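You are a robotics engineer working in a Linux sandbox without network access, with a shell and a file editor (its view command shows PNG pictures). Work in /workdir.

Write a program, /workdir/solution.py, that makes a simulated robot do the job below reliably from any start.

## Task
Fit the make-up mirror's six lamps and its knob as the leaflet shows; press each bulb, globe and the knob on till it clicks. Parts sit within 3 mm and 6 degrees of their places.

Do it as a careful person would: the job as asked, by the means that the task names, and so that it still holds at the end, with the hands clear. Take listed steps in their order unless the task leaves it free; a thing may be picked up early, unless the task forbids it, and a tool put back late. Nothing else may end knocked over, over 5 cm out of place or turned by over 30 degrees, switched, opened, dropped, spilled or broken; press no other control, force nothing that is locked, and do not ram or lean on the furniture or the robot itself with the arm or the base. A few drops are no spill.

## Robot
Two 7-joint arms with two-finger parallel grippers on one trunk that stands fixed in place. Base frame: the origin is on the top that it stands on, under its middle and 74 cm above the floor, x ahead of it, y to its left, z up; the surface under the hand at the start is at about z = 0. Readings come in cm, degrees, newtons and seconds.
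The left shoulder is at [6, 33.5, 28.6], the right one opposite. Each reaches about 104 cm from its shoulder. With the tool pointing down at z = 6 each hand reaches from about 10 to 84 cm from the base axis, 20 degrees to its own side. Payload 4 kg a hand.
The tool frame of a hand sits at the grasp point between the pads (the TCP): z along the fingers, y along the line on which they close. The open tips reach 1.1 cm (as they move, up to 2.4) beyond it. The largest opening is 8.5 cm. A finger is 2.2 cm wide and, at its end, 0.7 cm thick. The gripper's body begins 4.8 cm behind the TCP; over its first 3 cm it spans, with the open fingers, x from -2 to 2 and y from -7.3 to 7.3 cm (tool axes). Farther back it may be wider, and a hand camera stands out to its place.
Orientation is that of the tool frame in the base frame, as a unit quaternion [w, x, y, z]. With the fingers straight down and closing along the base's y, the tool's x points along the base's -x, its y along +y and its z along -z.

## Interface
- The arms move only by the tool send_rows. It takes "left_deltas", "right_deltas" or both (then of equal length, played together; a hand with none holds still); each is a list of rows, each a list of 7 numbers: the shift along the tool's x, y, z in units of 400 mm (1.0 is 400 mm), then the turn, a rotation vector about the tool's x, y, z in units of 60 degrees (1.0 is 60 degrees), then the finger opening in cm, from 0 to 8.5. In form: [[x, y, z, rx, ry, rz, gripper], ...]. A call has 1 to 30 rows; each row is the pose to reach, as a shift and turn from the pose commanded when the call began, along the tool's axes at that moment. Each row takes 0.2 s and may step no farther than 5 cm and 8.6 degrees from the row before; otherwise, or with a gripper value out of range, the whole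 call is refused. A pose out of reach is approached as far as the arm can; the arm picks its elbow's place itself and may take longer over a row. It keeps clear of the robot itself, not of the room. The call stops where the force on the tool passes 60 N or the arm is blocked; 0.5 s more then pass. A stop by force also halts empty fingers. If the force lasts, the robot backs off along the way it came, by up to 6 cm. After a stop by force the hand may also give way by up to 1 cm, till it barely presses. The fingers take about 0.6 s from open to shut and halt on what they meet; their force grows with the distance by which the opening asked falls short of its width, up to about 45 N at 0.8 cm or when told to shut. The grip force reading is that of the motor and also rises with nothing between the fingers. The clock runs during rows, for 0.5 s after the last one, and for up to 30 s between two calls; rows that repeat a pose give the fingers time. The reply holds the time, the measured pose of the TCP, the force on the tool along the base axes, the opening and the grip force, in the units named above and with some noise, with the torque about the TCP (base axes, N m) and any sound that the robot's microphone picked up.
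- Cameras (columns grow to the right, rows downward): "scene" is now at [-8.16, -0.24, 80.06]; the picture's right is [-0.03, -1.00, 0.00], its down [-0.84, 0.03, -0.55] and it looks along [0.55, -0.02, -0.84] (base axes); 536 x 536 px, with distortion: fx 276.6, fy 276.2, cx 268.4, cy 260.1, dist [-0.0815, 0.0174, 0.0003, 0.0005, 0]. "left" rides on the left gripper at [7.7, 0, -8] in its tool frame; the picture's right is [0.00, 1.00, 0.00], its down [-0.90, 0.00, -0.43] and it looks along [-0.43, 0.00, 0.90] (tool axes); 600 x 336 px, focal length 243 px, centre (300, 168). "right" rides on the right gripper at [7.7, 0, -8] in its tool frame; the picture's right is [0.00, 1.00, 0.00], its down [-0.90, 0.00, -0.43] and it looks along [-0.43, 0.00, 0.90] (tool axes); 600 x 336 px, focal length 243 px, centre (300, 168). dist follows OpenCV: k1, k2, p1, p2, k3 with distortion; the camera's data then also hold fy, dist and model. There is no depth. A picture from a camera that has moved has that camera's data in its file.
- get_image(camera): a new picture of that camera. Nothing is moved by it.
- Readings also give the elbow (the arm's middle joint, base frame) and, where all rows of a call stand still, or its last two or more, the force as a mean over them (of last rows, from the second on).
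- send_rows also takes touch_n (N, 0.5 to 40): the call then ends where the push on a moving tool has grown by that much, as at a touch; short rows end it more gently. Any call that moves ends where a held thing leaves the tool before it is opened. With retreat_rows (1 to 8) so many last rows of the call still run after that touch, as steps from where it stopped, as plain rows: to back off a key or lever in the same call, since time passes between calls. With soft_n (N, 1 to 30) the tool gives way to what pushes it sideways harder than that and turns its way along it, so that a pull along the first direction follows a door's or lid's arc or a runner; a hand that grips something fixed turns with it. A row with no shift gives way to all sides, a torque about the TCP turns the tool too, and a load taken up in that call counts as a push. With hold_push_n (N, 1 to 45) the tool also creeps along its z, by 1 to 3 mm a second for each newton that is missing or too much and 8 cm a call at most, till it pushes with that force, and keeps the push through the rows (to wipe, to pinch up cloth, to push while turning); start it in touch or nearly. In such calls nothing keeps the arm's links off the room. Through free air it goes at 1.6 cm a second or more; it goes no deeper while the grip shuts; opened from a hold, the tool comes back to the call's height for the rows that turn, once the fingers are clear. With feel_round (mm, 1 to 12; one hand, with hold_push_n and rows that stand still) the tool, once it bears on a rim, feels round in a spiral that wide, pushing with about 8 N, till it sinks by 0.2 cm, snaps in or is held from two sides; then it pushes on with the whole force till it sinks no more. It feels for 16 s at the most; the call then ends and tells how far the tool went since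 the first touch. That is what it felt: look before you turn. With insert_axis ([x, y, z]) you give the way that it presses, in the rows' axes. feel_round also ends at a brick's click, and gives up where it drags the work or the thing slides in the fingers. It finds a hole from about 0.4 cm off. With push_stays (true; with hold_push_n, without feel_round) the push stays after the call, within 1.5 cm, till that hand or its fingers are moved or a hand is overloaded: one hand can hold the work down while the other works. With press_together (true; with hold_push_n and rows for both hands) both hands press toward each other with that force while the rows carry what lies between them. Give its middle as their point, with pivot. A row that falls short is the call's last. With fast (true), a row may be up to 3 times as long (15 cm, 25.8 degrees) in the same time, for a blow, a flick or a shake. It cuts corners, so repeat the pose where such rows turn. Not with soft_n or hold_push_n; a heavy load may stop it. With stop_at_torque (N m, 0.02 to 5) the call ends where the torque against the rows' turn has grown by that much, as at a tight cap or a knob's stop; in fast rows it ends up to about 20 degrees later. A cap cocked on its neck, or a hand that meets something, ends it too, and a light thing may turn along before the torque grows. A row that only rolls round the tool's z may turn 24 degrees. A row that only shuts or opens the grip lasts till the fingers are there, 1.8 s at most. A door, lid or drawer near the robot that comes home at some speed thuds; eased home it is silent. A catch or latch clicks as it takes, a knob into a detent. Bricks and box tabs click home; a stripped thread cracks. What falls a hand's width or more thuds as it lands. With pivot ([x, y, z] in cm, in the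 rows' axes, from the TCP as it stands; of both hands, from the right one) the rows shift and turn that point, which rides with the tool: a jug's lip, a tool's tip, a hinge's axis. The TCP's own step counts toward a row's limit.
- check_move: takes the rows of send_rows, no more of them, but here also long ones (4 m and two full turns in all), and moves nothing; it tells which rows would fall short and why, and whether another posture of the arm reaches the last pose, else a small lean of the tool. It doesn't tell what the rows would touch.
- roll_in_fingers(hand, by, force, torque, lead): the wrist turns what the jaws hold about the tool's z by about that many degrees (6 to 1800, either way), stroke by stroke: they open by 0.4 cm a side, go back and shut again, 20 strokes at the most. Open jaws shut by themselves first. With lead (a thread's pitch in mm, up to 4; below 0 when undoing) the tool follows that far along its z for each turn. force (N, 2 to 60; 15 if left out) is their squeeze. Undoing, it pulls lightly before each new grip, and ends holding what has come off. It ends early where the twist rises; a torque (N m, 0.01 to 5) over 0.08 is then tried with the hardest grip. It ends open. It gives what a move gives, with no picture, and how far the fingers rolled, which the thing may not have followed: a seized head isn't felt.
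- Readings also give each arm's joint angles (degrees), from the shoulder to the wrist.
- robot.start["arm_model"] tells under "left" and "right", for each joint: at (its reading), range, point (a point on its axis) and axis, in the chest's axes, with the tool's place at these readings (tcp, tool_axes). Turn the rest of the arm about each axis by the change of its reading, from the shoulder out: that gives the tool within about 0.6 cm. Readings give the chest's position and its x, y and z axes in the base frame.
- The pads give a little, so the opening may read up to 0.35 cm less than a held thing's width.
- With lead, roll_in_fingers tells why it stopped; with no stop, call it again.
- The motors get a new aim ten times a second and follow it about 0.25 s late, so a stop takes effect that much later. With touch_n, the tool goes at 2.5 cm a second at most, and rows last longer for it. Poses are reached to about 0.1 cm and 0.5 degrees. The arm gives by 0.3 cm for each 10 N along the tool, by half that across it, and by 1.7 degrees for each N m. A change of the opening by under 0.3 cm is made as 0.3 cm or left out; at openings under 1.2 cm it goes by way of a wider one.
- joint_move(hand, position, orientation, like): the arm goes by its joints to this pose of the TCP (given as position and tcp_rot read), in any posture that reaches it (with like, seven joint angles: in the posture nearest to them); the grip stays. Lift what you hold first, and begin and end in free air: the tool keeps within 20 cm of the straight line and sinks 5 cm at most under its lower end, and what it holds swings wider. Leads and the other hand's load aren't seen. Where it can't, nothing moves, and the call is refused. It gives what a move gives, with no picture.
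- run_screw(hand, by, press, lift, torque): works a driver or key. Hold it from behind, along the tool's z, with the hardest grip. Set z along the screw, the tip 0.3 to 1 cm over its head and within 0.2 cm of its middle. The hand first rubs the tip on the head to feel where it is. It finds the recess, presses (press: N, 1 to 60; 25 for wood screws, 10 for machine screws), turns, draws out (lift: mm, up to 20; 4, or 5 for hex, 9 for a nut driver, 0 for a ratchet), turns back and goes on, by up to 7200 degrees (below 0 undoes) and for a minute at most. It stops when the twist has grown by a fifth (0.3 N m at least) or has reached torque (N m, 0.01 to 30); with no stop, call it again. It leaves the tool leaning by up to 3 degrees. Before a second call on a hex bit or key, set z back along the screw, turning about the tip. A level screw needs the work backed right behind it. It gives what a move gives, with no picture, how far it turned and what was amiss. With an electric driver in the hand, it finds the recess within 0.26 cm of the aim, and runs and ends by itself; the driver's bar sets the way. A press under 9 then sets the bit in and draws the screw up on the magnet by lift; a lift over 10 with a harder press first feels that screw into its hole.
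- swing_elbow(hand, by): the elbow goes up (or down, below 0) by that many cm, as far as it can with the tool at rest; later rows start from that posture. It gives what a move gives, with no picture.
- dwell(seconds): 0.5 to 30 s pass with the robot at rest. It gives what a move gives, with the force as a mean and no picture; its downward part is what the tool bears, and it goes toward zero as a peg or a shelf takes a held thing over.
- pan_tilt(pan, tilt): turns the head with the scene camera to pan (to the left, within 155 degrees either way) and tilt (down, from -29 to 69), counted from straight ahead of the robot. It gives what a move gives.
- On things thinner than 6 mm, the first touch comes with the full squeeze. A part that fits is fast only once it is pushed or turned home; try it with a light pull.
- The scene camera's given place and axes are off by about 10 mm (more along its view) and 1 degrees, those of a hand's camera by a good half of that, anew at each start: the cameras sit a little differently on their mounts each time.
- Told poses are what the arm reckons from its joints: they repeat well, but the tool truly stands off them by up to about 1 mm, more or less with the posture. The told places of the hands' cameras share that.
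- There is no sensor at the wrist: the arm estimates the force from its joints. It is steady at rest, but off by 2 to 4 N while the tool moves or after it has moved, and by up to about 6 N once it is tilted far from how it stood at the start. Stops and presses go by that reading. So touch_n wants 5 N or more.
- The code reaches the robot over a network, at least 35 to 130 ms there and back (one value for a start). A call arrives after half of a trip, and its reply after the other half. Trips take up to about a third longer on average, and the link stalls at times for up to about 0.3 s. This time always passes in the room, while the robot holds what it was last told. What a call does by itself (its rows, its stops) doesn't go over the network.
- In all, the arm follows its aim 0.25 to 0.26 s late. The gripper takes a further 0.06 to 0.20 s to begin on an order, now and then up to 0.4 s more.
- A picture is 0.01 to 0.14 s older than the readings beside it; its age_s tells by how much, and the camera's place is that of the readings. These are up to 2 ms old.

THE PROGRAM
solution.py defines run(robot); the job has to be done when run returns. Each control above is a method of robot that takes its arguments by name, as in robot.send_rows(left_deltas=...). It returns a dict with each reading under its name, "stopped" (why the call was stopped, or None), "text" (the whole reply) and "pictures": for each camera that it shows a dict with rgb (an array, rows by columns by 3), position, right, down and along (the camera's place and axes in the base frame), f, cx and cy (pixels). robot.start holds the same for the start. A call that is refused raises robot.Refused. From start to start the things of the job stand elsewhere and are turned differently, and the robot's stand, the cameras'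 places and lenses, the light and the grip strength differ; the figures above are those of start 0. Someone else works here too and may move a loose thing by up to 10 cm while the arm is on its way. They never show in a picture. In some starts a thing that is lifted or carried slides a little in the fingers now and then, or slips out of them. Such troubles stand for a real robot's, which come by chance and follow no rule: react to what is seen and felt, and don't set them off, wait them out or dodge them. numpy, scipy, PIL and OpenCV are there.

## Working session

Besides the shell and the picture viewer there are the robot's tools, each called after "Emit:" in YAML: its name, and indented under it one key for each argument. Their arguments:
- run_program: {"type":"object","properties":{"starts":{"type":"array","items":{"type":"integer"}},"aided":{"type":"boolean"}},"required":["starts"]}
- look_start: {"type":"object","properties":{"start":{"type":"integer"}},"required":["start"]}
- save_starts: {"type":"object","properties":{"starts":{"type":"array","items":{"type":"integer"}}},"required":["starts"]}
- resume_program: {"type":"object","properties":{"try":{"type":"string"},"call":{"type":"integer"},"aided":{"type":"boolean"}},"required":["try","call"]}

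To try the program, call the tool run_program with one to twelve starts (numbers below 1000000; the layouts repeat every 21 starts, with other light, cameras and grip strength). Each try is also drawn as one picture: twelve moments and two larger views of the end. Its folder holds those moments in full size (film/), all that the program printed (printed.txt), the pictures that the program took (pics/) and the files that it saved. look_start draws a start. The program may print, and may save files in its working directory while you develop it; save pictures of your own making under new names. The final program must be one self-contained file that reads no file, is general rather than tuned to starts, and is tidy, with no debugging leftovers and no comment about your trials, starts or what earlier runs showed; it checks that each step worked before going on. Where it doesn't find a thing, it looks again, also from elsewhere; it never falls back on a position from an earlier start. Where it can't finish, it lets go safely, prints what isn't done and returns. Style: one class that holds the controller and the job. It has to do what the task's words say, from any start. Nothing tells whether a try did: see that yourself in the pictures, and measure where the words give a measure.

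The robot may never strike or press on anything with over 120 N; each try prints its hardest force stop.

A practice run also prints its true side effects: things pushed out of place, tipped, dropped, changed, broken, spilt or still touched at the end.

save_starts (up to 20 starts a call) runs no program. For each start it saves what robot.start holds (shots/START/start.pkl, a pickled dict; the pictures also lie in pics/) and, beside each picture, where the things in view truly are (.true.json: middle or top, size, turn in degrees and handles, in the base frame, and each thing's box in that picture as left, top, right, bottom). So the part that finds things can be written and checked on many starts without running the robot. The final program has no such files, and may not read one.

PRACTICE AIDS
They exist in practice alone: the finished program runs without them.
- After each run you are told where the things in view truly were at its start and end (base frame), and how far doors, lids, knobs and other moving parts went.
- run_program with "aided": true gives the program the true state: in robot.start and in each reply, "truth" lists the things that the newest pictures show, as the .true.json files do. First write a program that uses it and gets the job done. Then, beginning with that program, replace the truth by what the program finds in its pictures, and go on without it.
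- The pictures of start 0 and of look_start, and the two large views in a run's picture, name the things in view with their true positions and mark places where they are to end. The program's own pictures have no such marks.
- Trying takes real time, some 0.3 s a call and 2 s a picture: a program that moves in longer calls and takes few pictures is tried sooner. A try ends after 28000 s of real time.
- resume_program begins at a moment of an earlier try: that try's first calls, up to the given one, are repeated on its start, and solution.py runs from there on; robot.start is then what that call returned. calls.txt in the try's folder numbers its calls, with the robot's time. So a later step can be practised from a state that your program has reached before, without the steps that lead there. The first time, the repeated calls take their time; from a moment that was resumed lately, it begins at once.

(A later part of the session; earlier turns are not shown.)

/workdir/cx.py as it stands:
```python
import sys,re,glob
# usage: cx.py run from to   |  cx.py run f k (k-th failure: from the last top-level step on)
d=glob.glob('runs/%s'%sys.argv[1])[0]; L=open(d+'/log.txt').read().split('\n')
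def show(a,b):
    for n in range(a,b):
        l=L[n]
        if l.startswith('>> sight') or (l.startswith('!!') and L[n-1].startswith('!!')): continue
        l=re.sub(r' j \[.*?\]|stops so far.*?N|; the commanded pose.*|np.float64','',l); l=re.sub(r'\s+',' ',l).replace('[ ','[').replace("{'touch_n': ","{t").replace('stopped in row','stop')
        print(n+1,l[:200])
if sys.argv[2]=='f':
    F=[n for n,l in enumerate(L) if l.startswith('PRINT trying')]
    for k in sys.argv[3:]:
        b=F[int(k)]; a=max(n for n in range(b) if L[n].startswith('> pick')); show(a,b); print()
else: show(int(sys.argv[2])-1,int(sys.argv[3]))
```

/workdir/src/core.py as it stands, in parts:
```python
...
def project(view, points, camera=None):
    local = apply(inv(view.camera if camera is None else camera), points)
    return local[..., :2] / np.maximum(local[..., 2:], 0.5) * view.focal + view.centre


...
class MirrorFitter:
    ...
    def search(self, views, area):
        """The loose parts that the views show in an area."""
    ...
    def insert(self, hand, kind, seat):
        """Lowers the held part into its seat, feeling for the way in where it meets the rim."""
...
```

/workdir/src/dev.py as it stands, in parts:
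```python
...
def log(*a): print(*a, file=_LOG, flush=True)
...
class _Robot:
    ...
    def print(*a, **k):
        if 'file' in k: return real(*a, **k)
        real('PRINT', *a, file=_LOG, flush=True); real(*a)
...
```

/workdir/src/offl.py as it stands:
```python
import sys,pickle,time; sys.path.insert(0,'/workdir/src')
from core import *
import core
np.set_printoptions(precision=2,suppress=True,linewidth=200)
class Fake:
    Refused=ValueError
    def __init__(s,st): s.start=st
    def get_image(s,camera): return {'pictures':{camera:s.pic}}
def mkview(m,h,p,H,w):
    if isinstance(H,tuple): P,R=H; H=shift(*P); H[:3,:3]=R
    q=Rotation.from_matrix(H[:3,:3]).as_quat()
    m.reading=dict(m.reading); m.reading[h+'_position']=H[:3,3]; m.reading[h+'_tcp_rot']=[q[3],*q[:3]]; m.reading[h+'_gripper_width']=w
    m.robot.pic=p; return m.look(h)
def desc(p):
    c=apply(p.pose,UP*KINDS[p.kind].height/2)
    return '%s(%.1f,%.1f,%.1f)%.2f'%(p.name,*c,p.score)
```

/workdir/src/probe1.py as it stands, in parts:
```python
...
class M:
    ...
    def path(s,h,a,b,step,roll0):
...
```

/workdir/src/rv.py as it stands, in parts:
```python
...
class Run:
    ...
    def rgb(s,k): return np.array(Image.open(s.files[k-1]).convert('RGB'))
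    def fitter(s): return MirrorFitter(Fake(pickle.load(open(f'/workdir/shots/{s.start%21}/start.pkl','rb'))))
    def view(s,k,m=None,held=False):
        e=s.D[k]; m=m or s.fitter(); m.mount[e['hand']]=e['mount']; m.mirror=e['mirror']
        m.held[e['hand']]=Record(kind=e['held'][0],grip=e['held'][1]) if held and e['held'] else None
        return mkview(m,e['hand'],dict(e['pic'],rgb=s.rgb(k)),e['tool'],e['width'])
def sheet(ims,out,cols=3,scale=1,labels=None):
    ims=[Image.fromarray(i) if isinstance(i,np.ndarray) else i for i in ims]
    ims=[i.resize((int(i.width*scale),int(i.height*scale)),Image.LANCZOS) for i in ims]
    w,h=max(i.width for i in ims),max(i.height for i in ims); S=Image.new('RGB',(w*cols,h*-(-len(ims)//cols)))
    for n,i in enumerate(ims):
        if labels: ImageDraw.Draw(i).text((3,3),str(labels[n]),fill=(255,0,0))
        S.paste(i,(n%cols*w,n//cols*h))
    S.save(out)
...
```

```bash
cd /workdir && grep -c . runs/015_start1/log.txt; grep PRINT runs/015_start*/log.txt | cut -c1-150
```

```text
1336
runs/015_start0/log.txt:PRINT trying again: the fingers did not close properly on the bulb
runs/015_start0/log.txt:PRINT all six lamps and the knob are fitted
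runs/015_start1/log.txt:PRINT trying again: the fingers did not get down beside the bulb
runs/015_start1/log.txt:PRINT trying again: the fingers did not get down beside the bulb
runs/015_start1/log.txt:PRINT trying again: the fingers did not get down beside the bulb
runs/015_start1/log.txt:PRINT trying again: the fingers did not get down beside the bulb
runs/015_start1/log.txt:PRINT trying again: the fingers did not close properly on the bulb
runs/015_start1/log.txt:PRINT trying again: the fingers did not close properly on the bulb
runs/015_start1/log.txt:PRINT trying again: the fingers did not close properly on the bulb
runs/015_start1/log.txt:PRINT trying again: the fingers did not close properly on the bulb
runs/015_start1/log.txt:PRINT trying again: the fingers did not close properly on the bulb
runs/015_start1/log.txt:PRINT trying again: the fingers did not close properly on the bulb
runs/015_start1/log.txt:PRINT trying again: the fingers did not close properly on the bulb
runs/015_start1/log.txt:PRINT trying again: the fingers did not close properly on the bulb
runs/015_start1/log.txt:PRINT trying again: the fingers did not close properly on the bulb
runs/015_start1/log.txt:PRINT trying again: the fingers did not close properly on the bulb
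runs/015_start1/log.txt:PRINT not fitted: 1 x bulb, 1 x globe
runs/015_start10/log.txt:PRINT trying again: the fingers did not close properly on the bulb
runs/015_start10/log.txt:PRINT trying again: the fingers did not close properly on the bulb
runs/015_start10/log.txt:PRINT trying again: the fingers did not close properly on the bulb
runs/015_start10/log.txt:PRINT trying again: the bulb slipped out of the left hand
runs/015_start10/log.txt:PRINT trying again: the fingers did not close properly on the bulb
runs/015_start10/log.txt:PRINT trying again: something is in the way of the bulb
runs/015_start10/log.txt:PRINT trying again: the fingers did not get down beside the bulb
runs/015_start10/log.txt:PRINT trying again: something is in the way of the bulb
runs/015_start10/log.txt:PRINT trying again: something is in the way of the bulb
runs/015_start10/log.txt:PRINT trying again: something is in the way of the bulb
runs/015_start10/log.txt:PRINT trying again: something is in the way of the bulb
runs/015_start10/log.txt:PRINT trying again: the fingers did not close properly on the bulb
runs/015_start10/log.txt:PRINT trying again: something is in the way of the bulb
runs/015_start10/log.txt:PRINT trying again: something is in the way of the bulb
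runs/015_start10/log.txt:PRINT trying again: something is in the way of the bulb
runs/015_start10/log.txt:PRINT trying again: something is in the way of the bulb
runs/015_start10/log.txt:PRINT trying again: something is in the way of the bulb
runs/015_start10/log.txt:PRINT not fitted: 3 x bulb, 3 x globe
runs/015_start11/log.txt:PRINT all six lamps and the knob are fitted
runs/015_start12/log.txt:PRINT all six lamps and the knob are fitted
runs/015_start3/log.txt:PRINT trying again: the collar is not where it was
runs/015_start3/log.txt:PRINT trying again: the fingers did not close properly on the bulb
runs/015_start3/log.txt:PRINT trying again: the fingers did not close properly on the bulb
runs/015_start3/log.txt:PRINT trying again: the fingers did not close properly on the bulb
runs/015_start3/log.txt:PRINT trying again: the fingers did not close properly on the bulb
runs/015_start3/log.txt:PRINT trying again: the fingers did not close properly on the bulb
runs/015_start3/log.txt:PRINT not fitted: 1 x bulb, 1 x globe
runs/015_start4/log.txt:PRINT trying again: the globe is not where it was
runs/015_start4/log.txt:PRINT all six lamps and the knob are fitted
runs/015_start5/log.txt:PRINT trying again: the fingers did not close properly on the bulb
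runs/015_start5/log.txt:PRINT trying again: the fingers did not close properly on the bulb
runs/015_start5/log.txt:PRINT trying again: the fingers did not close properly on the bulb
runs/015_start5/log.txt:PRINT trying again: the bulb slipped out of the left hand
runs/015_start5/log.txt:PRINT trying again: the fingers did not close properly on the bulb
runs/015_start5/log.txt:PRINT all six lamps and the knob are fitted
runs/015_start6/log.txt:PRINT trying again: the bulb is not where it was
runs/015_start6/log.txt:PRINT trying again: the bulb is not where it was
runs/015_start6/log.txt:PRINT trying again: the bulb is not where it was
runs/015_start6/log.txt:PRINT trying again: the bulb is not in its seat
runs/015_start6/log.txt:PRINT trying again: the fingers did not close properly on the bulb
runs/015_start6/log.txt:PRINT trying again: the fingers did not close properly on the bulb
runs/015_start6/log.txt:PRINT trying again: the fingers did not close properly on the bulb
runs/015_start6/log.txt:PRINT trying again: the fingers did not close properly on the bulb
runs/015_start6/log.txt:PRINT trying again: the fingers did not close properly on the bulb
runs/015_start6/log.txt:PRINT trying again: the fingers did not close properly on the bulb
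runs/015_start6/log.txt:PRINT all six lamps and the knob are fitted
runs/015_start7/log.txt:PRINT trying again: the collar is not where it was
runs/015_start7/log.txt:PRINT trying again: the globe would not go in
runs/015_start7/log.txt:PRINT trying again: the globe would not go in
runs/015_start7/log.txt:PRINT trying again: the globe would not go in
runs/015_start7/log.txt:PRINT trying again: the globe would not go in
runs/015_start7/log.txt:PRINT trying again: the globe would not go in
runs/015_start7/log.txt:PRINT trying again: the globe would not go in
runs/015_start7/log.txt:PRINT trying again: the globe would not go in
runs/015_start7/log.txt:PRINT trying again: the globe would not go in
runs/015_start7/log.txt:PRINT trying again: the globe has moved
runs/015_start7/log.txt:PRINT trying again: the globe would not go in
runs/015_start7/log.txt:PRINT trying again: the globe would not go in
runs/015_start7/log.txt:PRINT trying again: the globe would not go in
runs/015_start7/log.txt:PRINT trying again: the fingers did not close properly on the globe
runs/015_start7/log.txt:PRINT trying again: the fingers did not close properly on the globe
runs/015_start7/log.txt:PRINT trying again: the fingers did not close properly on the globe
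runs/015_start7/log.txt:PRINT not fitted: 1 x globe
runs/015_start8/log.txt:PRINT all six lamps and the knob are fitted
runs/015_start9/log.txt:PRINT all six lamps and the knob are fitted
```

```bash
cd /workdir && python3 - <<'E'
import re,glob
for d in sorted(glob.glob('runs/015_start*'),key=lambda d:int(d.split('start')[1])):
    L=open(d+'/log.txt').read().split('\n'); out=[]
    for n,l in enumerate(L):
        if l.startswith('> pick') and 'lying bulb' in l:
            e=next(k for k in range(n+1,len(L)) if L[k].startswith('> ') or L[k].startswith('PRINT'))
            ws=[float(re.search(r' w (\S+)',x).group(1)) for x in L[n:e] if ' w ' in x]
            tr=[re.search(r'tilt (\S+) yaw (\S+)',x).groups() for x in L[n:e] if 'TRUE' in x]
            print(d[-7:],n+1,re.sub(r'lying bulb|grasp\(\[.*?\]','',l[7:]),'w',ws[-3:],tr[-1:],L[e][:60] if L[e].startswith('PRINT') else L[e][:11])
E
```

```text
_start0 273 left (56.6,18.4,1.3)0.84  open 1.8 tilt 0) w [1.88, 0.44, 0.44] [('91', '-172.0')] > hand_over
_start0 455 left (63.2,22.1,0.8)0.84  open 2.2 tilt 27) w [2.2, 0.64, 2.2] [('0', '90.0')] PRINT trying again: the fingers did not close properly on th
_start0 496 left (62.9,21.9,0.8)0.86  open 2.2 tilt 27) w [2.2, 1.32, 1.32] [('0', '90.0')] > set_down 
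_start0 528 left (59.2,42.9,0.8)0.87  open 1.8 tilt 0) w [1.88, 0.44, 0.44] [('91', '75.0')] > hand_over
_start0 581 left (29.1,27.1,0.8)0.77  open 2.2 tilt 12) w [2.2, 1.56, 1.56] [('91', '75.0')] > set_down 
_start0 614 left (46.1,43.0,0.8)0.76  open 1.8 tilt 0) w [1.84, 0.44, 0.44] [('91', '144.0')] > hand_over
_start1 272 left (52.9,17.1,1.3)0.74  open 1.8 tilt 0) w [1.89, 0.44, 0.44] [('91', '-106.0')] > hand_over
_start1 448 left (34.3,22.5,1.3)0.86  open 1.8 tilt 0) w [1.81, 1.81, 1.81] [('91', '-149.0')] PRINT trying again: the fingers did not get down beside the 
_start1 485 left (34.3,22.5,1.3)0.89  open 1.8 tilt 0) w [1.81, 1.81, 1.81] [('91', '-149.0')] PRINT trying again: the fingers did not get down beside the 
_start1 522 left (34.3,22.5,1.3)0.89  open 1.8 tilt 0) w [1.81, 1.81, 1.81] [('91', '-149.0')] PRINT trying again: the fingers did not get down beside the 
_start1 559 left (34.3,22.5,1.3)0.89  open 1.8 tilt 0) w [1.81, 1.81, 1.81] [('91', '-149.0')] PRINT trying again: the fingers did not get down beside the 
_start1 596 left (34.3,22.5,1.3)0.89  open 1.8 tilt 0) w [1.81, 0.48, 0.48] [('91', '-149.0')] > hand_over
_start1 650 left (23.6,32.6,0.8)0.76  open 2.2 tilt 24) w [2.21, 0.61, 2.21] [('0', '92.0')] PRINT trying again: the fingers did not close properly on th
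_start1 690 left (22.8,32.7,0.8)0.78  open 2.2 tilt 24) w [2.21, 0.61, 2.21] [('0', '92.0')] PRINT trying again: the fingers did not close properly on th
_start1 730 left (22.8,32.5,0.8)0.73  open 2.2 tilt 24) w [2.21, 0.63, 2.16] [('0', '92.0')] PRINT trying again: the fingers did not close properly on th
_start1 770 left (22.7,32.6,0.8)0.75  open 2.2 tilt 24) w [2.16, 0.61, 2.21] [('0', '92.0')] PRINT trying again: the fingers did not close properly on th
_start1 810 left (21.9,32.8,0.8)0.77  open 2.2 tilt 27) w [2.21, 0.63, 2.12] [('0', '92.0')] PRINT trying again: the fingers did not close properly on th
_start1 850 left (21.2,33.1,0.8)0.84  open 2.2 tilt 27) w [2.12, 1.47, 1.47] [('0', '92.0')] > set_down 
_start1 882 left (43.0,26.0,1.3)0.85  open 1.8 tilt 0) w [1.85, 1.36, 1.89] [('0', '92.0')] PRINT trying again: the fingers did not close properly on th
_start1 924 left (43.0,26.0,1.3)0.85  open 1.8 tilt 0) w [1.89, 1.36, 1.89] [('0', '92.0')] PRINT trying again: the fingers did not close properly on th
_start1 967 left (42.9,26.0,1.3)0.85  open 1.8 tilt 0) w [1.89, 1.36, 1.89] [('0', '92.0')] PRINT trying again: the fingers did not close properly on th
_start1 1010 left (42.7,26.1,1.3)0.84  open 1.8 tilt 0) w [1.89, 1.36, 1.85] [('0', '92.0')] PRINT trying again: the fingers did not close properly on th
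_start1 1053 left (42.4,26.3,1.3)0.84  open 1.8 tilt 0) w [1.85, 1.36, 1.89] [('0', '92.0')] PRINT trying again: the fingers did not close properly on th
_start3 305 left (59.1,19.1,1.3)0.80  open 1.8 tilt 0) w [1.84, 0.48, 0.44] [('91', '109.0')] > hand_over
_start3 360 right (42.9,17.0,1.3)0.90  open 1.8 tilt 0) w [1.88, 0.48, 0.48] [('0', '90.0')] > hand_over
_start3 542 left (20.8,21.6,0.8)0.75  open 2.2 tilt 24) w [2.2, 0.6, 2.16] [('91', '11.0')] PRINT trying again: the fingers did not close properly on th
_start3 582 left (20.7,21.6,0.8)0.73  open 2.2 tilt 24) w [2.16, 0.72, 2.16] [('91', '4.0')] PRINT trying again: the fingers did not close properly on th
_start3 622 left (20.3,21.4,0.8)0.77  open 2.2 tilt 24) w [2.16, 0.24, 2.12] [('91', '-161.0')] PRINT trying again: the fingers did not close properly on th
_start3 662 left (19.5,21.2,0.8)0.77  open 2.2 tilt 24) w [2.12, 0.68, 2.2] [('91', '-165.0')] PRINT trying again: the fingers did not close properly on th
_start3 702 left (19.1,21.1,0.8)0.77  open 2.2 tilt 24) w [2.2, 0.32, 2.12] [('91', '-161.0')] PRINT trying again: the fingers did not close properly on th
_start4 273 left (48.4,29.8,1.3)0.82  open 1.8 tilt 0) w [1.84, 0.44, 0.44] [('91', '-134.0')] > hand_over
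_start4 457 left (40.8,27.8,1.3)0.86  open 1.8 tilt 0) w [1.89, 0.44, 0.44] [('91', '-134.0')] > hand_over
_start4 509 left (26.7,34.0,0.8)0.80  open 2.2 tilt 17) w [2.21, 1.52, 1.52] [('91', '117.0')] > set_down 
_start4 541 left (39.9,34.9,1.3)0.91  open 1.8 tilt 0) w [1.89, 0.44, 0.44] [('91', '142.0')] > hand_over
_start5 397 left (52.1,26.5,1.3)0.88  open 2.2 tilt 27) w [2.12, 0.72, 2.16] [('91', '114.0')] PRINT trying again: the fingers did not close properly on th
_start5 437 left (52.1,26.3,1.3)0.85  open 2.2 tilt 27) w [2.16, 0.72, 2.12] [('91', '114.0')] PRINT trying again: the fingers did not close properly on th
_start5 477 left (52.1,26.2,1.3)0.83  open 4.6 tilt 0) w [4.64, 3.93, 3.93] [('91', '114.0')] > set_down 
_start5 509 left (54.9,30.2,1.3)0.84  open 1.8 tilt 0) w [1.89, 0.48, 0.44] [('91', '114.0')] > hand_over
_start5 563 left (48.2,24.4,1.3)0.89  open 2.2 tilt 27) w [2.2, 0.68, 2.16] [('91', '114.0')] PRINT trying again: the fingers did not close properly on th
_start5 603 left (48.0,24.8,1.3)0.90  open 2.2 tilt 12) w [2.16, 1.6, 1.6] [('91', '117.0')] > set_down 
_start5 635 left (52.8,31.0,1.3)0.83  open 1.8 tilt 0) w [1.89, 0.48, 0.44] [('91', '143.0')] > hand_over
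_start5 692 left (22.2,32.4,0.8)0.79  open 2.2 tilt 27) w [2.2, 1.36, 1.36] [('91', '155.0')] > set_down 
_start5 734 left (16.7,59.3,0.8)0.78  open 2.2 tilt 12) w [2.16, 1.6, 1.6] [('91', '-7.0')] > set_down 
_start5 768 left (34.5,49.0,0.8)0.77  open 1.8 tilt 0) w [1.89, 1.36, 1.89] [('91', '-30.0')] PRINT trying again: the fingers did not close properly on th
_start5 808 left (34.4,49.0,0.8)0.74  open 1.8 tilt 0) w [1.89, 1.33, 1.33] [('91', '-31.0')] > hand_over
_start6 271 left (63.8,20.1,0.8)0.87  open 1.4 tilt 0) w [1.4, 1.4, 1.4] [('91', '12.0')] PRINT trying again: the bulb is not where it was
_start6 309 left (63.8,20.1,0.8)0.88  open 1.4 tilt 0) w [1.36, 1.4, 1.4] [('91', '12.0')] PRINT trying again: the bulb is not where it was
_start6 347 left (63.7,20.1,0.8)0.87  open 1.4 tilt 0) w [1.4, 1.4, 1.4] [('91', '22.0')] PRINT trying again: the bulb is not where it was
_start6 386 left (59.3,31.9,1.3)0.77  open 1.8 tilt 0) w [1.88, 0.44, 0.44] [('91', '-179.0')] > hand_over
_start6 709 left (63.3,20.1,0.8)0.79  open 2.2 tilt 27) w [2.2, 0.6, 2.2] [('91', '-179.0')] PRINT trying again: the fingers did not close properly on th
_start6 750 left (63.2,19.9,0.8)0.80  open 2.2 tilt 33) w [2.2, 0.6, 2.2] [('91', '-178.0')] PRINT trying again: the fingers did not close properly on th
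_start6 790 left (62.7,19.6,0.8)0.85  open 2.2 tilt 27) w [2.2, 0.64, 2.12] [('91', '-177.0')] PRINT trying again: the fingers did not close properly on th
_start6 830 left (62.5,19.5,0.8)0.83  open 2.2 tilt 27) w [2.12, 0.6, 2.2] [('91', '179.0')] PRINT trying again: the fingers did not close properly on th
_start6 870 left (61.7,19.3,1.3)0.87  open 1.8 tilt 0) w [1.88, 0.0, 1.88] [('91', '-179.0')] PRINT trying again: the fingers did not close properly on th
_start6 910 left (61.8,19.5,1.3)0.88  open 1.8 tilt 0) w [1.88, 0.0, 1.88] [('91', '-175.0')] PRINT trying again: the fingers did not close properly on th
_start6 951 right (63.0,-26.4,0.8)0.78  open 2.2 tilt 0) w [2.2, 1.56, 1.56] [('91', '-41.0')] > set_down 
_start6 983 right (55.2,-37.1,1.3)0.88  open 1.8 tilt 0) w [1.8, 0.48, 0.48] [('91', '-27.0')] > hand_over
_start6 1110 left (67.0,22.4,0.8)0.59  open 1.8 tilt 0) w [1.88, 0.44, 0.44] [('91', '-155.0')] > hand_over
_start7 385 left (60.3,30.8,1.3)0.77  open 1.8 tilt 0) w [1.85, 0.48, 0.43] [('91', '-29.0')] > hand_over
_start7 481 left (47.5,19.9,1.3)0.87  open 2.2 tilt 0) w [2.21, 1.56, 1.56] [('91', '126.0')] > set_down 
_start7 514 left (48.0,25.1,1.3)0.82  open 1.8 tilt 0) w [1.85, 0.43, 0.43] [('91', '156.0')] > hand_over
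_start7 566 right (29.3,-45.3,0.8)0.61  open 2.2 tilt 12) w [2.21, 1.61, 1.61] [('91', '-69.0')] > set_down 
_start7 600 right (35.2,-56.1,0.8)0.60  open 1.8 tilt 0) w [1.85, 0.43, 0.43] [('91', '-35.0')] > hand_over
_start8 395 left (59.9,20.1,1.3)0.81  open 1.8 tilt 0) w [1.89, 0.48, 0.48] [('91', '-80.0')] > hand_over
_start8 493 left (40.7,20.4,1.3)0.91  open 2.2 tilt 0) w [2.19, 1.56, 1.56] [('91', '-80.0')] > set_down 
_start8 526 left (52.8,25.9,1.3)0.86  open 1.8 tilt 0) w [1.84, 0.48, 0.48] [('91', '-13.0')] > hand_over
_start9 271 left (60.7,20.8,1.3)0.85  open 1.8 tilt 0) w [1.84, 0.43, 0.43] [('91', '62.0')] > hand_over
_start9 451 left (55.2,20.1,1.3)0.82  open 1.4 tilt 0) w [1.4, 0.43, 0.43] [('91', '60.0')] > hand_over
_start9 504 left (26.5,24.1,0.8)0.80  open 2.2 tilt 12) w [2.19, 1.59, 1.59] [('91', '167.0')] > set_down 
_start9 536 left (40.0,25.0,1.3)0.86  open 1.8 tilt 0) w [1.84, 0.43, 0.43] [('91', '-176.0')] > hand_over
start10 398 left (49.2,17.2,1.3)0.81  open 2.2 tilt 24) w [2.16, 1.08, 2.2] [('91', '146.0')] PRINT trying again: the fingers did not close properly on th
start10 438 left (49.4,16.9,1.3)0.79  open 2.2 tilt 27) w [2.2, 0.64, 2.2] [('91', '146.0')] PRINT trying again: the fingers did not close properly on th
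start10 478 left (49.1,16.9,1.3)0.77  open 2.2 tilt 24) w [2.2, 0.6, 2.2] [('91', '146.0')] PRINT trying again: the fingers did not close properly on th
start10 518 left (49.3,17.4,1.3)0.83  open 2.2 tilt 24) w [2.2, 1.48, 0.6] [('91', '146.0')] PRINT trying again: the bulb slipped out of the left hand
start10 558 left (33.9,34.3,1.3)0.87  open 2.2 tilt 27) w [2.2, 0.68, 2.2] [('91', '159.0')] PRINT trying again: the fingers did not close properly on th
start10 599 right (52.1,13.8,0.8)0.84  open 1.8 tilt 0) w [1.88, 1.88, 1.88] [('91', '146.0')] PRINT trying again: something is in the way of the bulb
start10 631 left (30.5,23.4,0.8)0.89  open 2.2 tilt 33) w [2.2, 2.2, 2.2] [('91', '146.0')] PRINT trying again: the fingers did not get down beside the 
start10 667 right (52.1,13.8,0.8)0.85  open 1.8 tilt 0) w [1.88, 1.88, 1.88] [('91', '146.0')] PRINT trying again: something is in the way of the bulb
start10 700 right (52.2,13.8,0.8)0.84  open 1.8 tilt 0) w [1.88, 1.88, 1.88] [('91', '146.0')] PRINT trying again: something is in the way of the bulb
start10 733 right (52.1,13.8,0.8)0.84  open 1.8 tilt 0) w [1.88, 1.88, 1.88] [('91', '146.0')] PRINT trying again: something is in the way of the bulb
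start10 766 right (52.1,13.8,0.8)0.84  open 1.8 tilt 0) w [1.88, 1.88, 1.88] [('91', '146.0')] PRINT trying again: something is in the way of the bulb
start10 798 left (33.8,34.4,1.3)0.81  open 2.2 tilt 33) w [2.2, 0.0, 2.2] [('91', '-7.0')] PRINT trying again: the fingers did not close properly on th
start10 839 right (52.1,13.8,0.8)0.84  open 1.8 tilt 0) w [1.88, 1.88, 1.88] [('91', '146.0')] PRINT trying again: something is in the way of the bulb
start10 872 right (52.1,13.8,0.8)0.85  open 1.8 tilt 0) w [1.88, 1.88, 1.88] [('91', '146.0')] PRINT trying again: something is in the way of the bulb
start10 905 right (52.1,13.8,0.8)0.84  open 1.8 tilt 0) w [1.88, 1.88, 1.88] [('91', '146.0')] PRINT trying again: something is in the way of the bulb
start10 939 right (52.1,13.8,0.8)0.83  open 1.8 tilt 0) w [1.88, 1.88, 1.88] [('91', '146.0')] PRINT trying again: something is in the way of the bulb
start10 974 right (52.1,13.8,0.8)0.84  open 1.8 tilt 0) w [1.88, 1.88, 1.88] [('91', '146.0')] PRINT trying again: something is in the way of the bulb
start11 271 left (45.9,30.9,1.3)0.84  open 1.8 tilt 0) w [1.89, 0.44, 0.44] [('91', '4.0')] > hand_over
start11 502 left (60.2,28.9,1.3)0.83  open 1.8 tilt 0) w [1.89, 0.48, 0.48] [('0', '-90.0')] > hand_over
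start11 557 left (27.8,32.8,0.8)0.84  open 2.2 tilt 17) w [2.21, 1.6, 1.6] [('91', '149.0')] > set_down 
start11 589 left (40.1,35.1,1.3)0.85  open 1.8 tilt 0) w [1.85, 0.44, 0.44] [('91', '154.0')] > hand_over
start12 272 left (57.1,21.0,1.3)0.84  open 1.8 tilt 0) w [1.88, 0.43, 0.43] [('91', '-83.0')] > hand_over
start12 494 left (55.1,17.0,1.3)0.76  open 2.2 tilt 24) w [2.21, 1.49, 1.49] [('91', '-83.0')] > set_down 
start12 526 left (55.0,42.9,0.8)0.81  open 1.8 tilt 0) w [1.85, 0.43, 0.43] [('91', '-146.0')] > hand_over
```

```bash
cd /workdir && cat > /tmp/t6.py <<'E'
import sys; sys.path.insert(0,'/workdir/src')
from rv import *
ims=[];lab=[]
for s in (2,6,8,11):
    r=Run('017_start%d'%s); m=r.fitter()
    ks=[k for k,e in r.D.items() if not e['stack']]
    T={}
    for k in ks:
        for t in r.D[k]['truth']: T[(t['name'],tuple(t['centre']))]=t
    odd=[t for t in T.values() if any(x in t['name'] for x in('collar','knob')) and t.get('tilt',0)>5 or 'globe' in t['name'] and t.get('tilt',0)>5]
    print(s,[(k,r.D[k]['hand'][0]) for k in ks],[(t['name'][-6:],t['centre'],t['tilt']) for t in odd])
    V={k:r.view(k,m) for k in ks}
    for t in odd:
        if 'globe' in t['name']: continue
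        n=0
        for k in ks:
            c=project(V[k],np.array(t['centre']))
            if 40<c[0]<560 and 35<c[1]<300 and V[k].free[int(c[1]),int(c[0])] and n<4:
                x,y=int(c[0]),int(c[1]); a=V[k].rgb[y-35:y+35,x-40:x+40]; b=(V[k].maps['brass'][y-35:y+35,x-40:x+40,None]*[255,255,255]).astype(np.uint8)
                ims.append(np.concatenate([a,b],0)); lab.append('%d/%d t%d'%(s,k,t['tilt'])); n+=1
sheet(ims,'v/s.png',8,2,lab)
E
python3 /tmp/t6.py
```

```text
2 [(46, 'l'), (47, 'l'), (48, 'l'), (49, 'l'), (50, 'l'), (51, 'l'), (52, 'l'), (80, 'r'), (81, 'r'), (82, 'r'), (83, 'r'), (84, 'r'), (85, 'r'), (86, 'r')] [('collar', [47.4, 13.0, 2.2], 66), ('collar', [54.1, 14.7, 1.1], 160), ('collar', [43.4, 14.2, 1.1], 16), (' globe', [43.9, 5.2, 5.5], 73), ('collar', [37.8, -26.2, 1.1], 16), ('collar', [54.8, -26.8, 1.2], 19), (' globe', [40.4, -32.8, 3.1], 136), (' globe', [48.8, -30.3, 2.9], 90)]
6 [(44, 'l'), (45, 'l'), (46, 'l'), (47, 'l'), (48, 'l'), (49, 'l'), (50, 'l'), (78, 'r'), (79, 'r'), (80, 'r'), (81, 'r'), (82, 'r'), (83, 'r'), (84, 'r')] [('collar', [36.5, 14.2, 1.1], 16), ('collar', [41.3, 14.3, 1.1], 17), (' globe', [47.2, 14.6, 2.8], 84), (' globe', [54.4, 14.8, 3.2], 75), ('collar', [50.9, -21.9, 4.3], 18), (' globe', [49.4, -37.6, 2.9], 90), (' globe', [58.1, -39.9, 3.1], 136)]
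8 [(44, 'l'), (45, 'l'), (46, 'l'), (47, 'l'), (48, 'l'), (49, 'l'), (50, 'l'), (78, 'r'), (79, 'r'), (80, 'r'), (81, 'r'), (82, 'r'), (83, 'r'), (84, 'r')] [('collar', [37.9, 22.4, 1.6], 17), (' globe', [41.2, 54.8, 2.3], 70), (' globe', [33.7, 27.3, 3.0], 114), ('collar', [37.5, -25.5, 2.0], 52), ('collar', [48.7, -29.4, 1.4], 169), (' globe', [33.6, -37.6, 2.9], 90), (' globe', [54.6, -31.7, 3.1], 136)]
11 [(41, 'l'), (42, 'l'), (43, 'l'), (44, 'l'), (45, 'l'), (46, 'l'), (47, 'l'), (75, 'r'), (76, 'r'), (77, 'r'), (78, 'r'), (79, 'r'), (80, 'r'), (81, 'r')] [('collar', [53.5, 22.6, 3.3], 50), ('collar', [48.2, 28.0, 1.3], 9), ('collar', [54.2, 24.8, 1.2], 19), (' globe', [43.5, 24.5, 2.9], 97), (' globe', [40.6, -34.0, 2.9], 113), (' globe', [39.5, -29.1, 3.0], 114), (' globe', [55.2, -16.6, 2.9], 51)]
```

View /workdir/v/s.png

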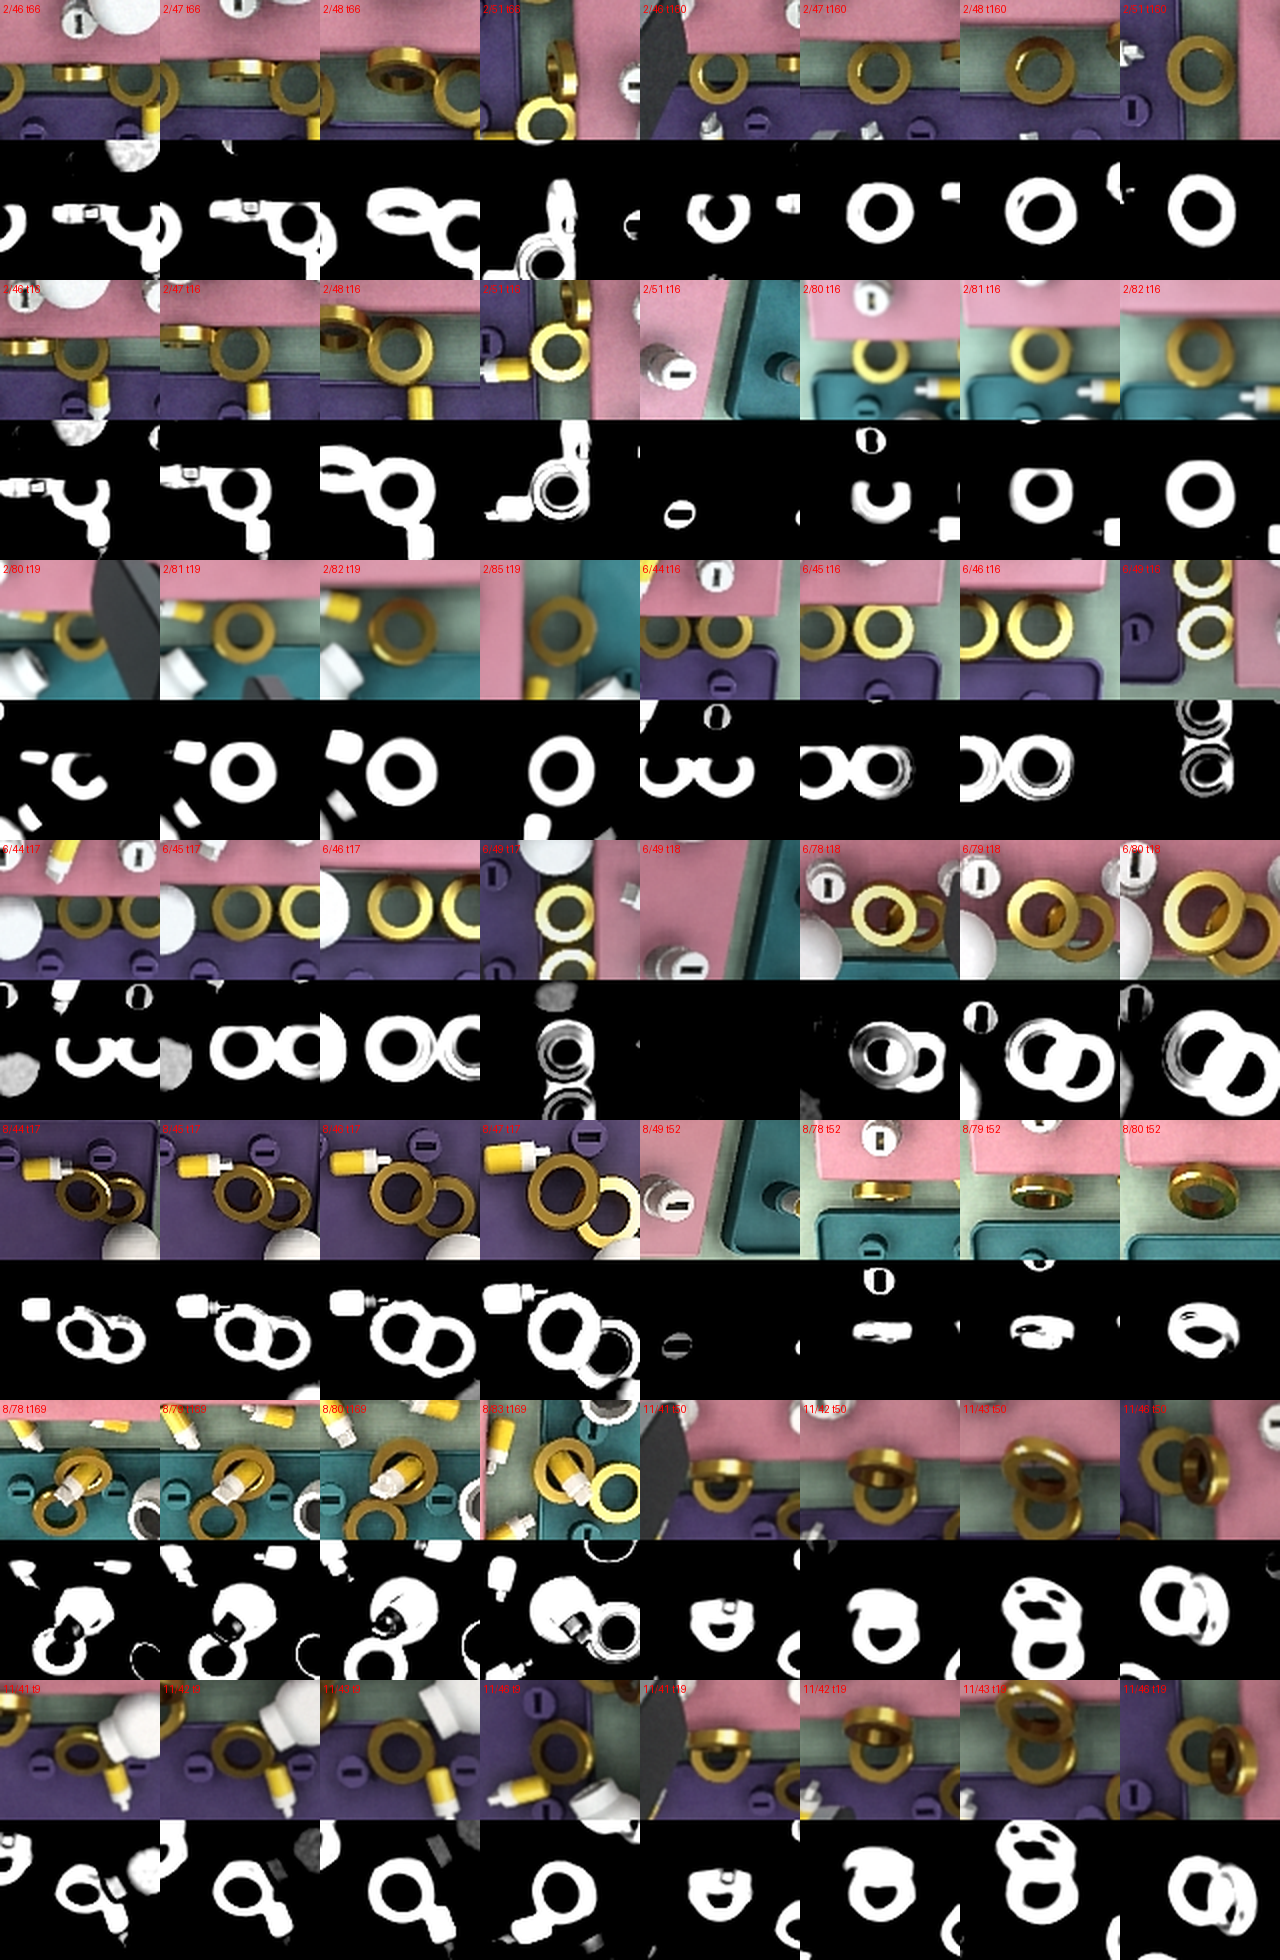

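```bash
cd /workdir && python3 cx.py 015_start10 599 612; grep -m3 'mount' runs/015_start10/log.txt; python3 cx.py 015_start5 808 850 | cut -c1-150
```

```text
599 > pick right lying bulb(52.1,13.8,0.8)0.84 grasp([51.21 11.69 5.79] open 1.8 tilt 0)
600  #370 522.4 r [48.98 -6.77 15.67] n20 err [-0.01 -0.1 0.05] [0.2 0.3 -0. ] F [-1 2 0] w 1.88 
601  #371 524.5 r [51.13 11.59 11.86] n8 err [-0.08 -0.1 -0.04] [-0.1 0.2 -0.3] F [1 -1 0] w 1.88 
603  #372 pic 101 right
604  = moved [0.36 0.57] turned 6.2 TRUE-est [-21.89 9.06 0. ] tilt 91 yaw 146.0
605  #373 525.4 r [51.49 12.17 11.87] n1 err [-0.11 -0.07 -0.03] [0.1 0.1 0.2] F [1 0 -1] w 1.88 
606  #374 529.0 r [51.6 12.21 5.5 ] n15 err [-0. -0.03 0.83] [0.1 0.1 0. ] F [0 1 1] w 1.88 {t7} stop 15 (right hand): TOUCH
607 !! pick RuntimeError('something is in the way of the bulb')
608 PRINT trying again: something is in the way of the bulb
609 > recover
610  #375 534.3 r [46.46 -28.61 20.08] n20 err [0.03 0.11 -0.05] [-0.1 -0.1 -0. ] F [1 0 1] w 1.88 
611  #376 536.5 r [43.94 -47.95 23.97] n8 err [-0.06 0.05 -0.03] [0.2 -0.1 -0.2] F [1 1 0] w 1.88 
612 > survey right
   mount [-0.12 -0.38  0.08] [-0.77 -0.41 -0.58] mirror [46.83 -6.07] 0.54
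   mount [-0.22 -0.88 -0.78] [-0.33  0.24  0.07] mirror [46.98 -6.14] -0.13
808 > pick left lying bulb(34.4,49.0,0.8)0.74 grasp([33.12 47.14 3.03] open 1.8 tilt 0)
809  #510 781.0 l [33.13 47.17 11.81] n9 err [0.01 0.03 -0.09] [0.1 0.1 0.2] F [0 0 -1] w 1.89 
811  #511 pic 127 left
812  = moved [0.18 -0.02] turned 3.8 TRUE-est [0.1 0.12 0. ] tilt 91 yaw -31.0
813  #512 781.9 l [33.27 47.06 11.87] n1 err [-0.05 -0.05 -0.03] [0.1 0.1 0.2] F [-1 0 0] w 1.89 
814  #513 785.5 l [33.32 47.15 4.66] n15 err [0. 0.04 -0.01] [0. 0.2 0. ] F [1 -1 1] w 1.89 {t7} 
816  #514 pic 128 left
817  = moved [0.02 0.05] turned 0.4 TRUE-est [0.07 0.08 0. ] tilt 91 yaw -31.0
818  #515 786.5 l [33.32 47.16 4.67] n1 err [-0.02 -0. -0. ] [0. 0.2 -0.1] F [1 -1 1] w 1.89 
819  #516 788.1 l [33.34 47.15 3.04] n5 err [0. -0.01 0.01] [0. 0.2 -0.1] F [0 0 0] w 1.89 {t7} 
821  #517 pic 129 left
822  = moved [0.02 0.02] turned 0.3 TRUE-est [0.06 0.05 0. ] tilt 91 yaw -31.0
823  #518 789.6 l [33.35 47.16 3.06] n2 err [0.01 -0. 0.03] [0. 0.2 -0.1] F [1 0 0] w 1.33 
824  #519 790.8 l [33.31 47.17 12.61] n3 err [-0.03 0.01 0.1 ] [0.1 0.1 0. ] F [0 -1 0] w 1.33 
825 > hand_over left
826  #520 795.4 l [40.14 37.85 15.87] n20 err [-0. -0. 0.02] [0. 0.1 -0.2] F [0 0 -2] w 1.33 
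827  #521 798.4 l [43.98 30.9 18.38] n12 err [-0.02 0.03 0.05] [-0.3 -0.3 0. ] F [0 -1 -3] w 1.33 
828  #522 804.0 r [44.01 18.89 26.99] n19 err [0.01 -0.07 -0.1 ] [0. 0.1 -0.1] F [0 -1 0] w 3.0 
829  #523 805.0 r [43.99 23.53 22.36] n2 err [-0.01 -0.02 -0.13] [-0.1 -0. 0.1] F [-1 -2 1] w 3.0 
830  #524 807.9 r [43.97 26.02 19.97] n7 err [-0.03 -0.01 -0.05] [-0.1 -0.3 0. ] F [1 -2 0] w 3.0 {t7} 
831  #525 809.1 r [43.97 26.02 19.96] n2 err [-0.03 -0.01 -0.06] [0. -0.2 0.2] F [1 -2 0] w 1.56 
832  #526 810.5 l [43.96 30.91 18.34] n2 err [-0.03 0.03 -0.01] [-0.2 0.2 -0.2] F [0 -1 -3] w 2.68 
833  #527 811.6 l [43.95 35.85 23.29] n2 err [-0.03 0.01 0. ] [-0. 0.1 -0. ] F [0 0 -4] w 2.64 
834  #528 816.3 l [43.98 45. 23.83] n20 err [-0.01 0.04 0.01] [0. 0.2 -0.2] F [0 0 0] w 2.64 
835  #529 818.2 l [44.03 48.05 24. ] n6 err [0.03 0.05 0. ] [-0.1 0.2 -0.2] F [0 0 1] w 2.64 
836 > fit right bulb 0
837 >> insert right bulb 0
838 >>> line_up right bulb 0
839  #530 821.8 r [37.89 9.13 13.71] n15 err [-0.06 -0.06 -0.06] [0. 0. 0.1] F [0 0 1] w 1.56 
840 >>>> seat_offset right bulb 0
841  #531 pic 130 right HELD bulb tool x [-0.01 1. 0. ] TRUE-est [0.01 0.07 0.01] tilt 1 yaw -102.0
842  = seat_offset [0.07 0.02 0. ]
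843  = line_up [38. 12.71 8.57]
844  #532 822.8 r [37.99 12.63 13.7 ] n1 err [-0.01 -0.08 -0.07] [-0.2 -0. -0. ] F [1 -1 1] w 1.56 
845  #533 825.0 r [38. 12.73 9.95] n8 err [0. 0.02 -0.02] [-0.2 -0. -0. ] F [1 0 0] w 1.56 {t7} 
846  #534 827.2 r [37.99 12.73 9.37] n12 err [-0.01 0.02 1.05] [-0.2 -0. -0. ] F [1 -2 2] w 1.56 {t6} stop 8 (right hand): TOUCH
847 >>> roll_in right 4.75
848  #535 828.1 r [37.99 12.74 9.37] n1 err [-0.01 0.03 0.6 ] [-0.2 -0. 0. ] F [-1 -5 12] w 1.56 
849  #536 828.9 r [38. 12.78 9.41] n1 err [0. 0.07 0.64] [0.1 0.1 0.4] F [-1 -4 13] w 1.56 
850  #537 829.7 r [37.98 12.84 9.44] n1 err [-0.02 0.13 0.67] [0. 0.2 0.2] F [-1 -2 12] w 1.56 
```

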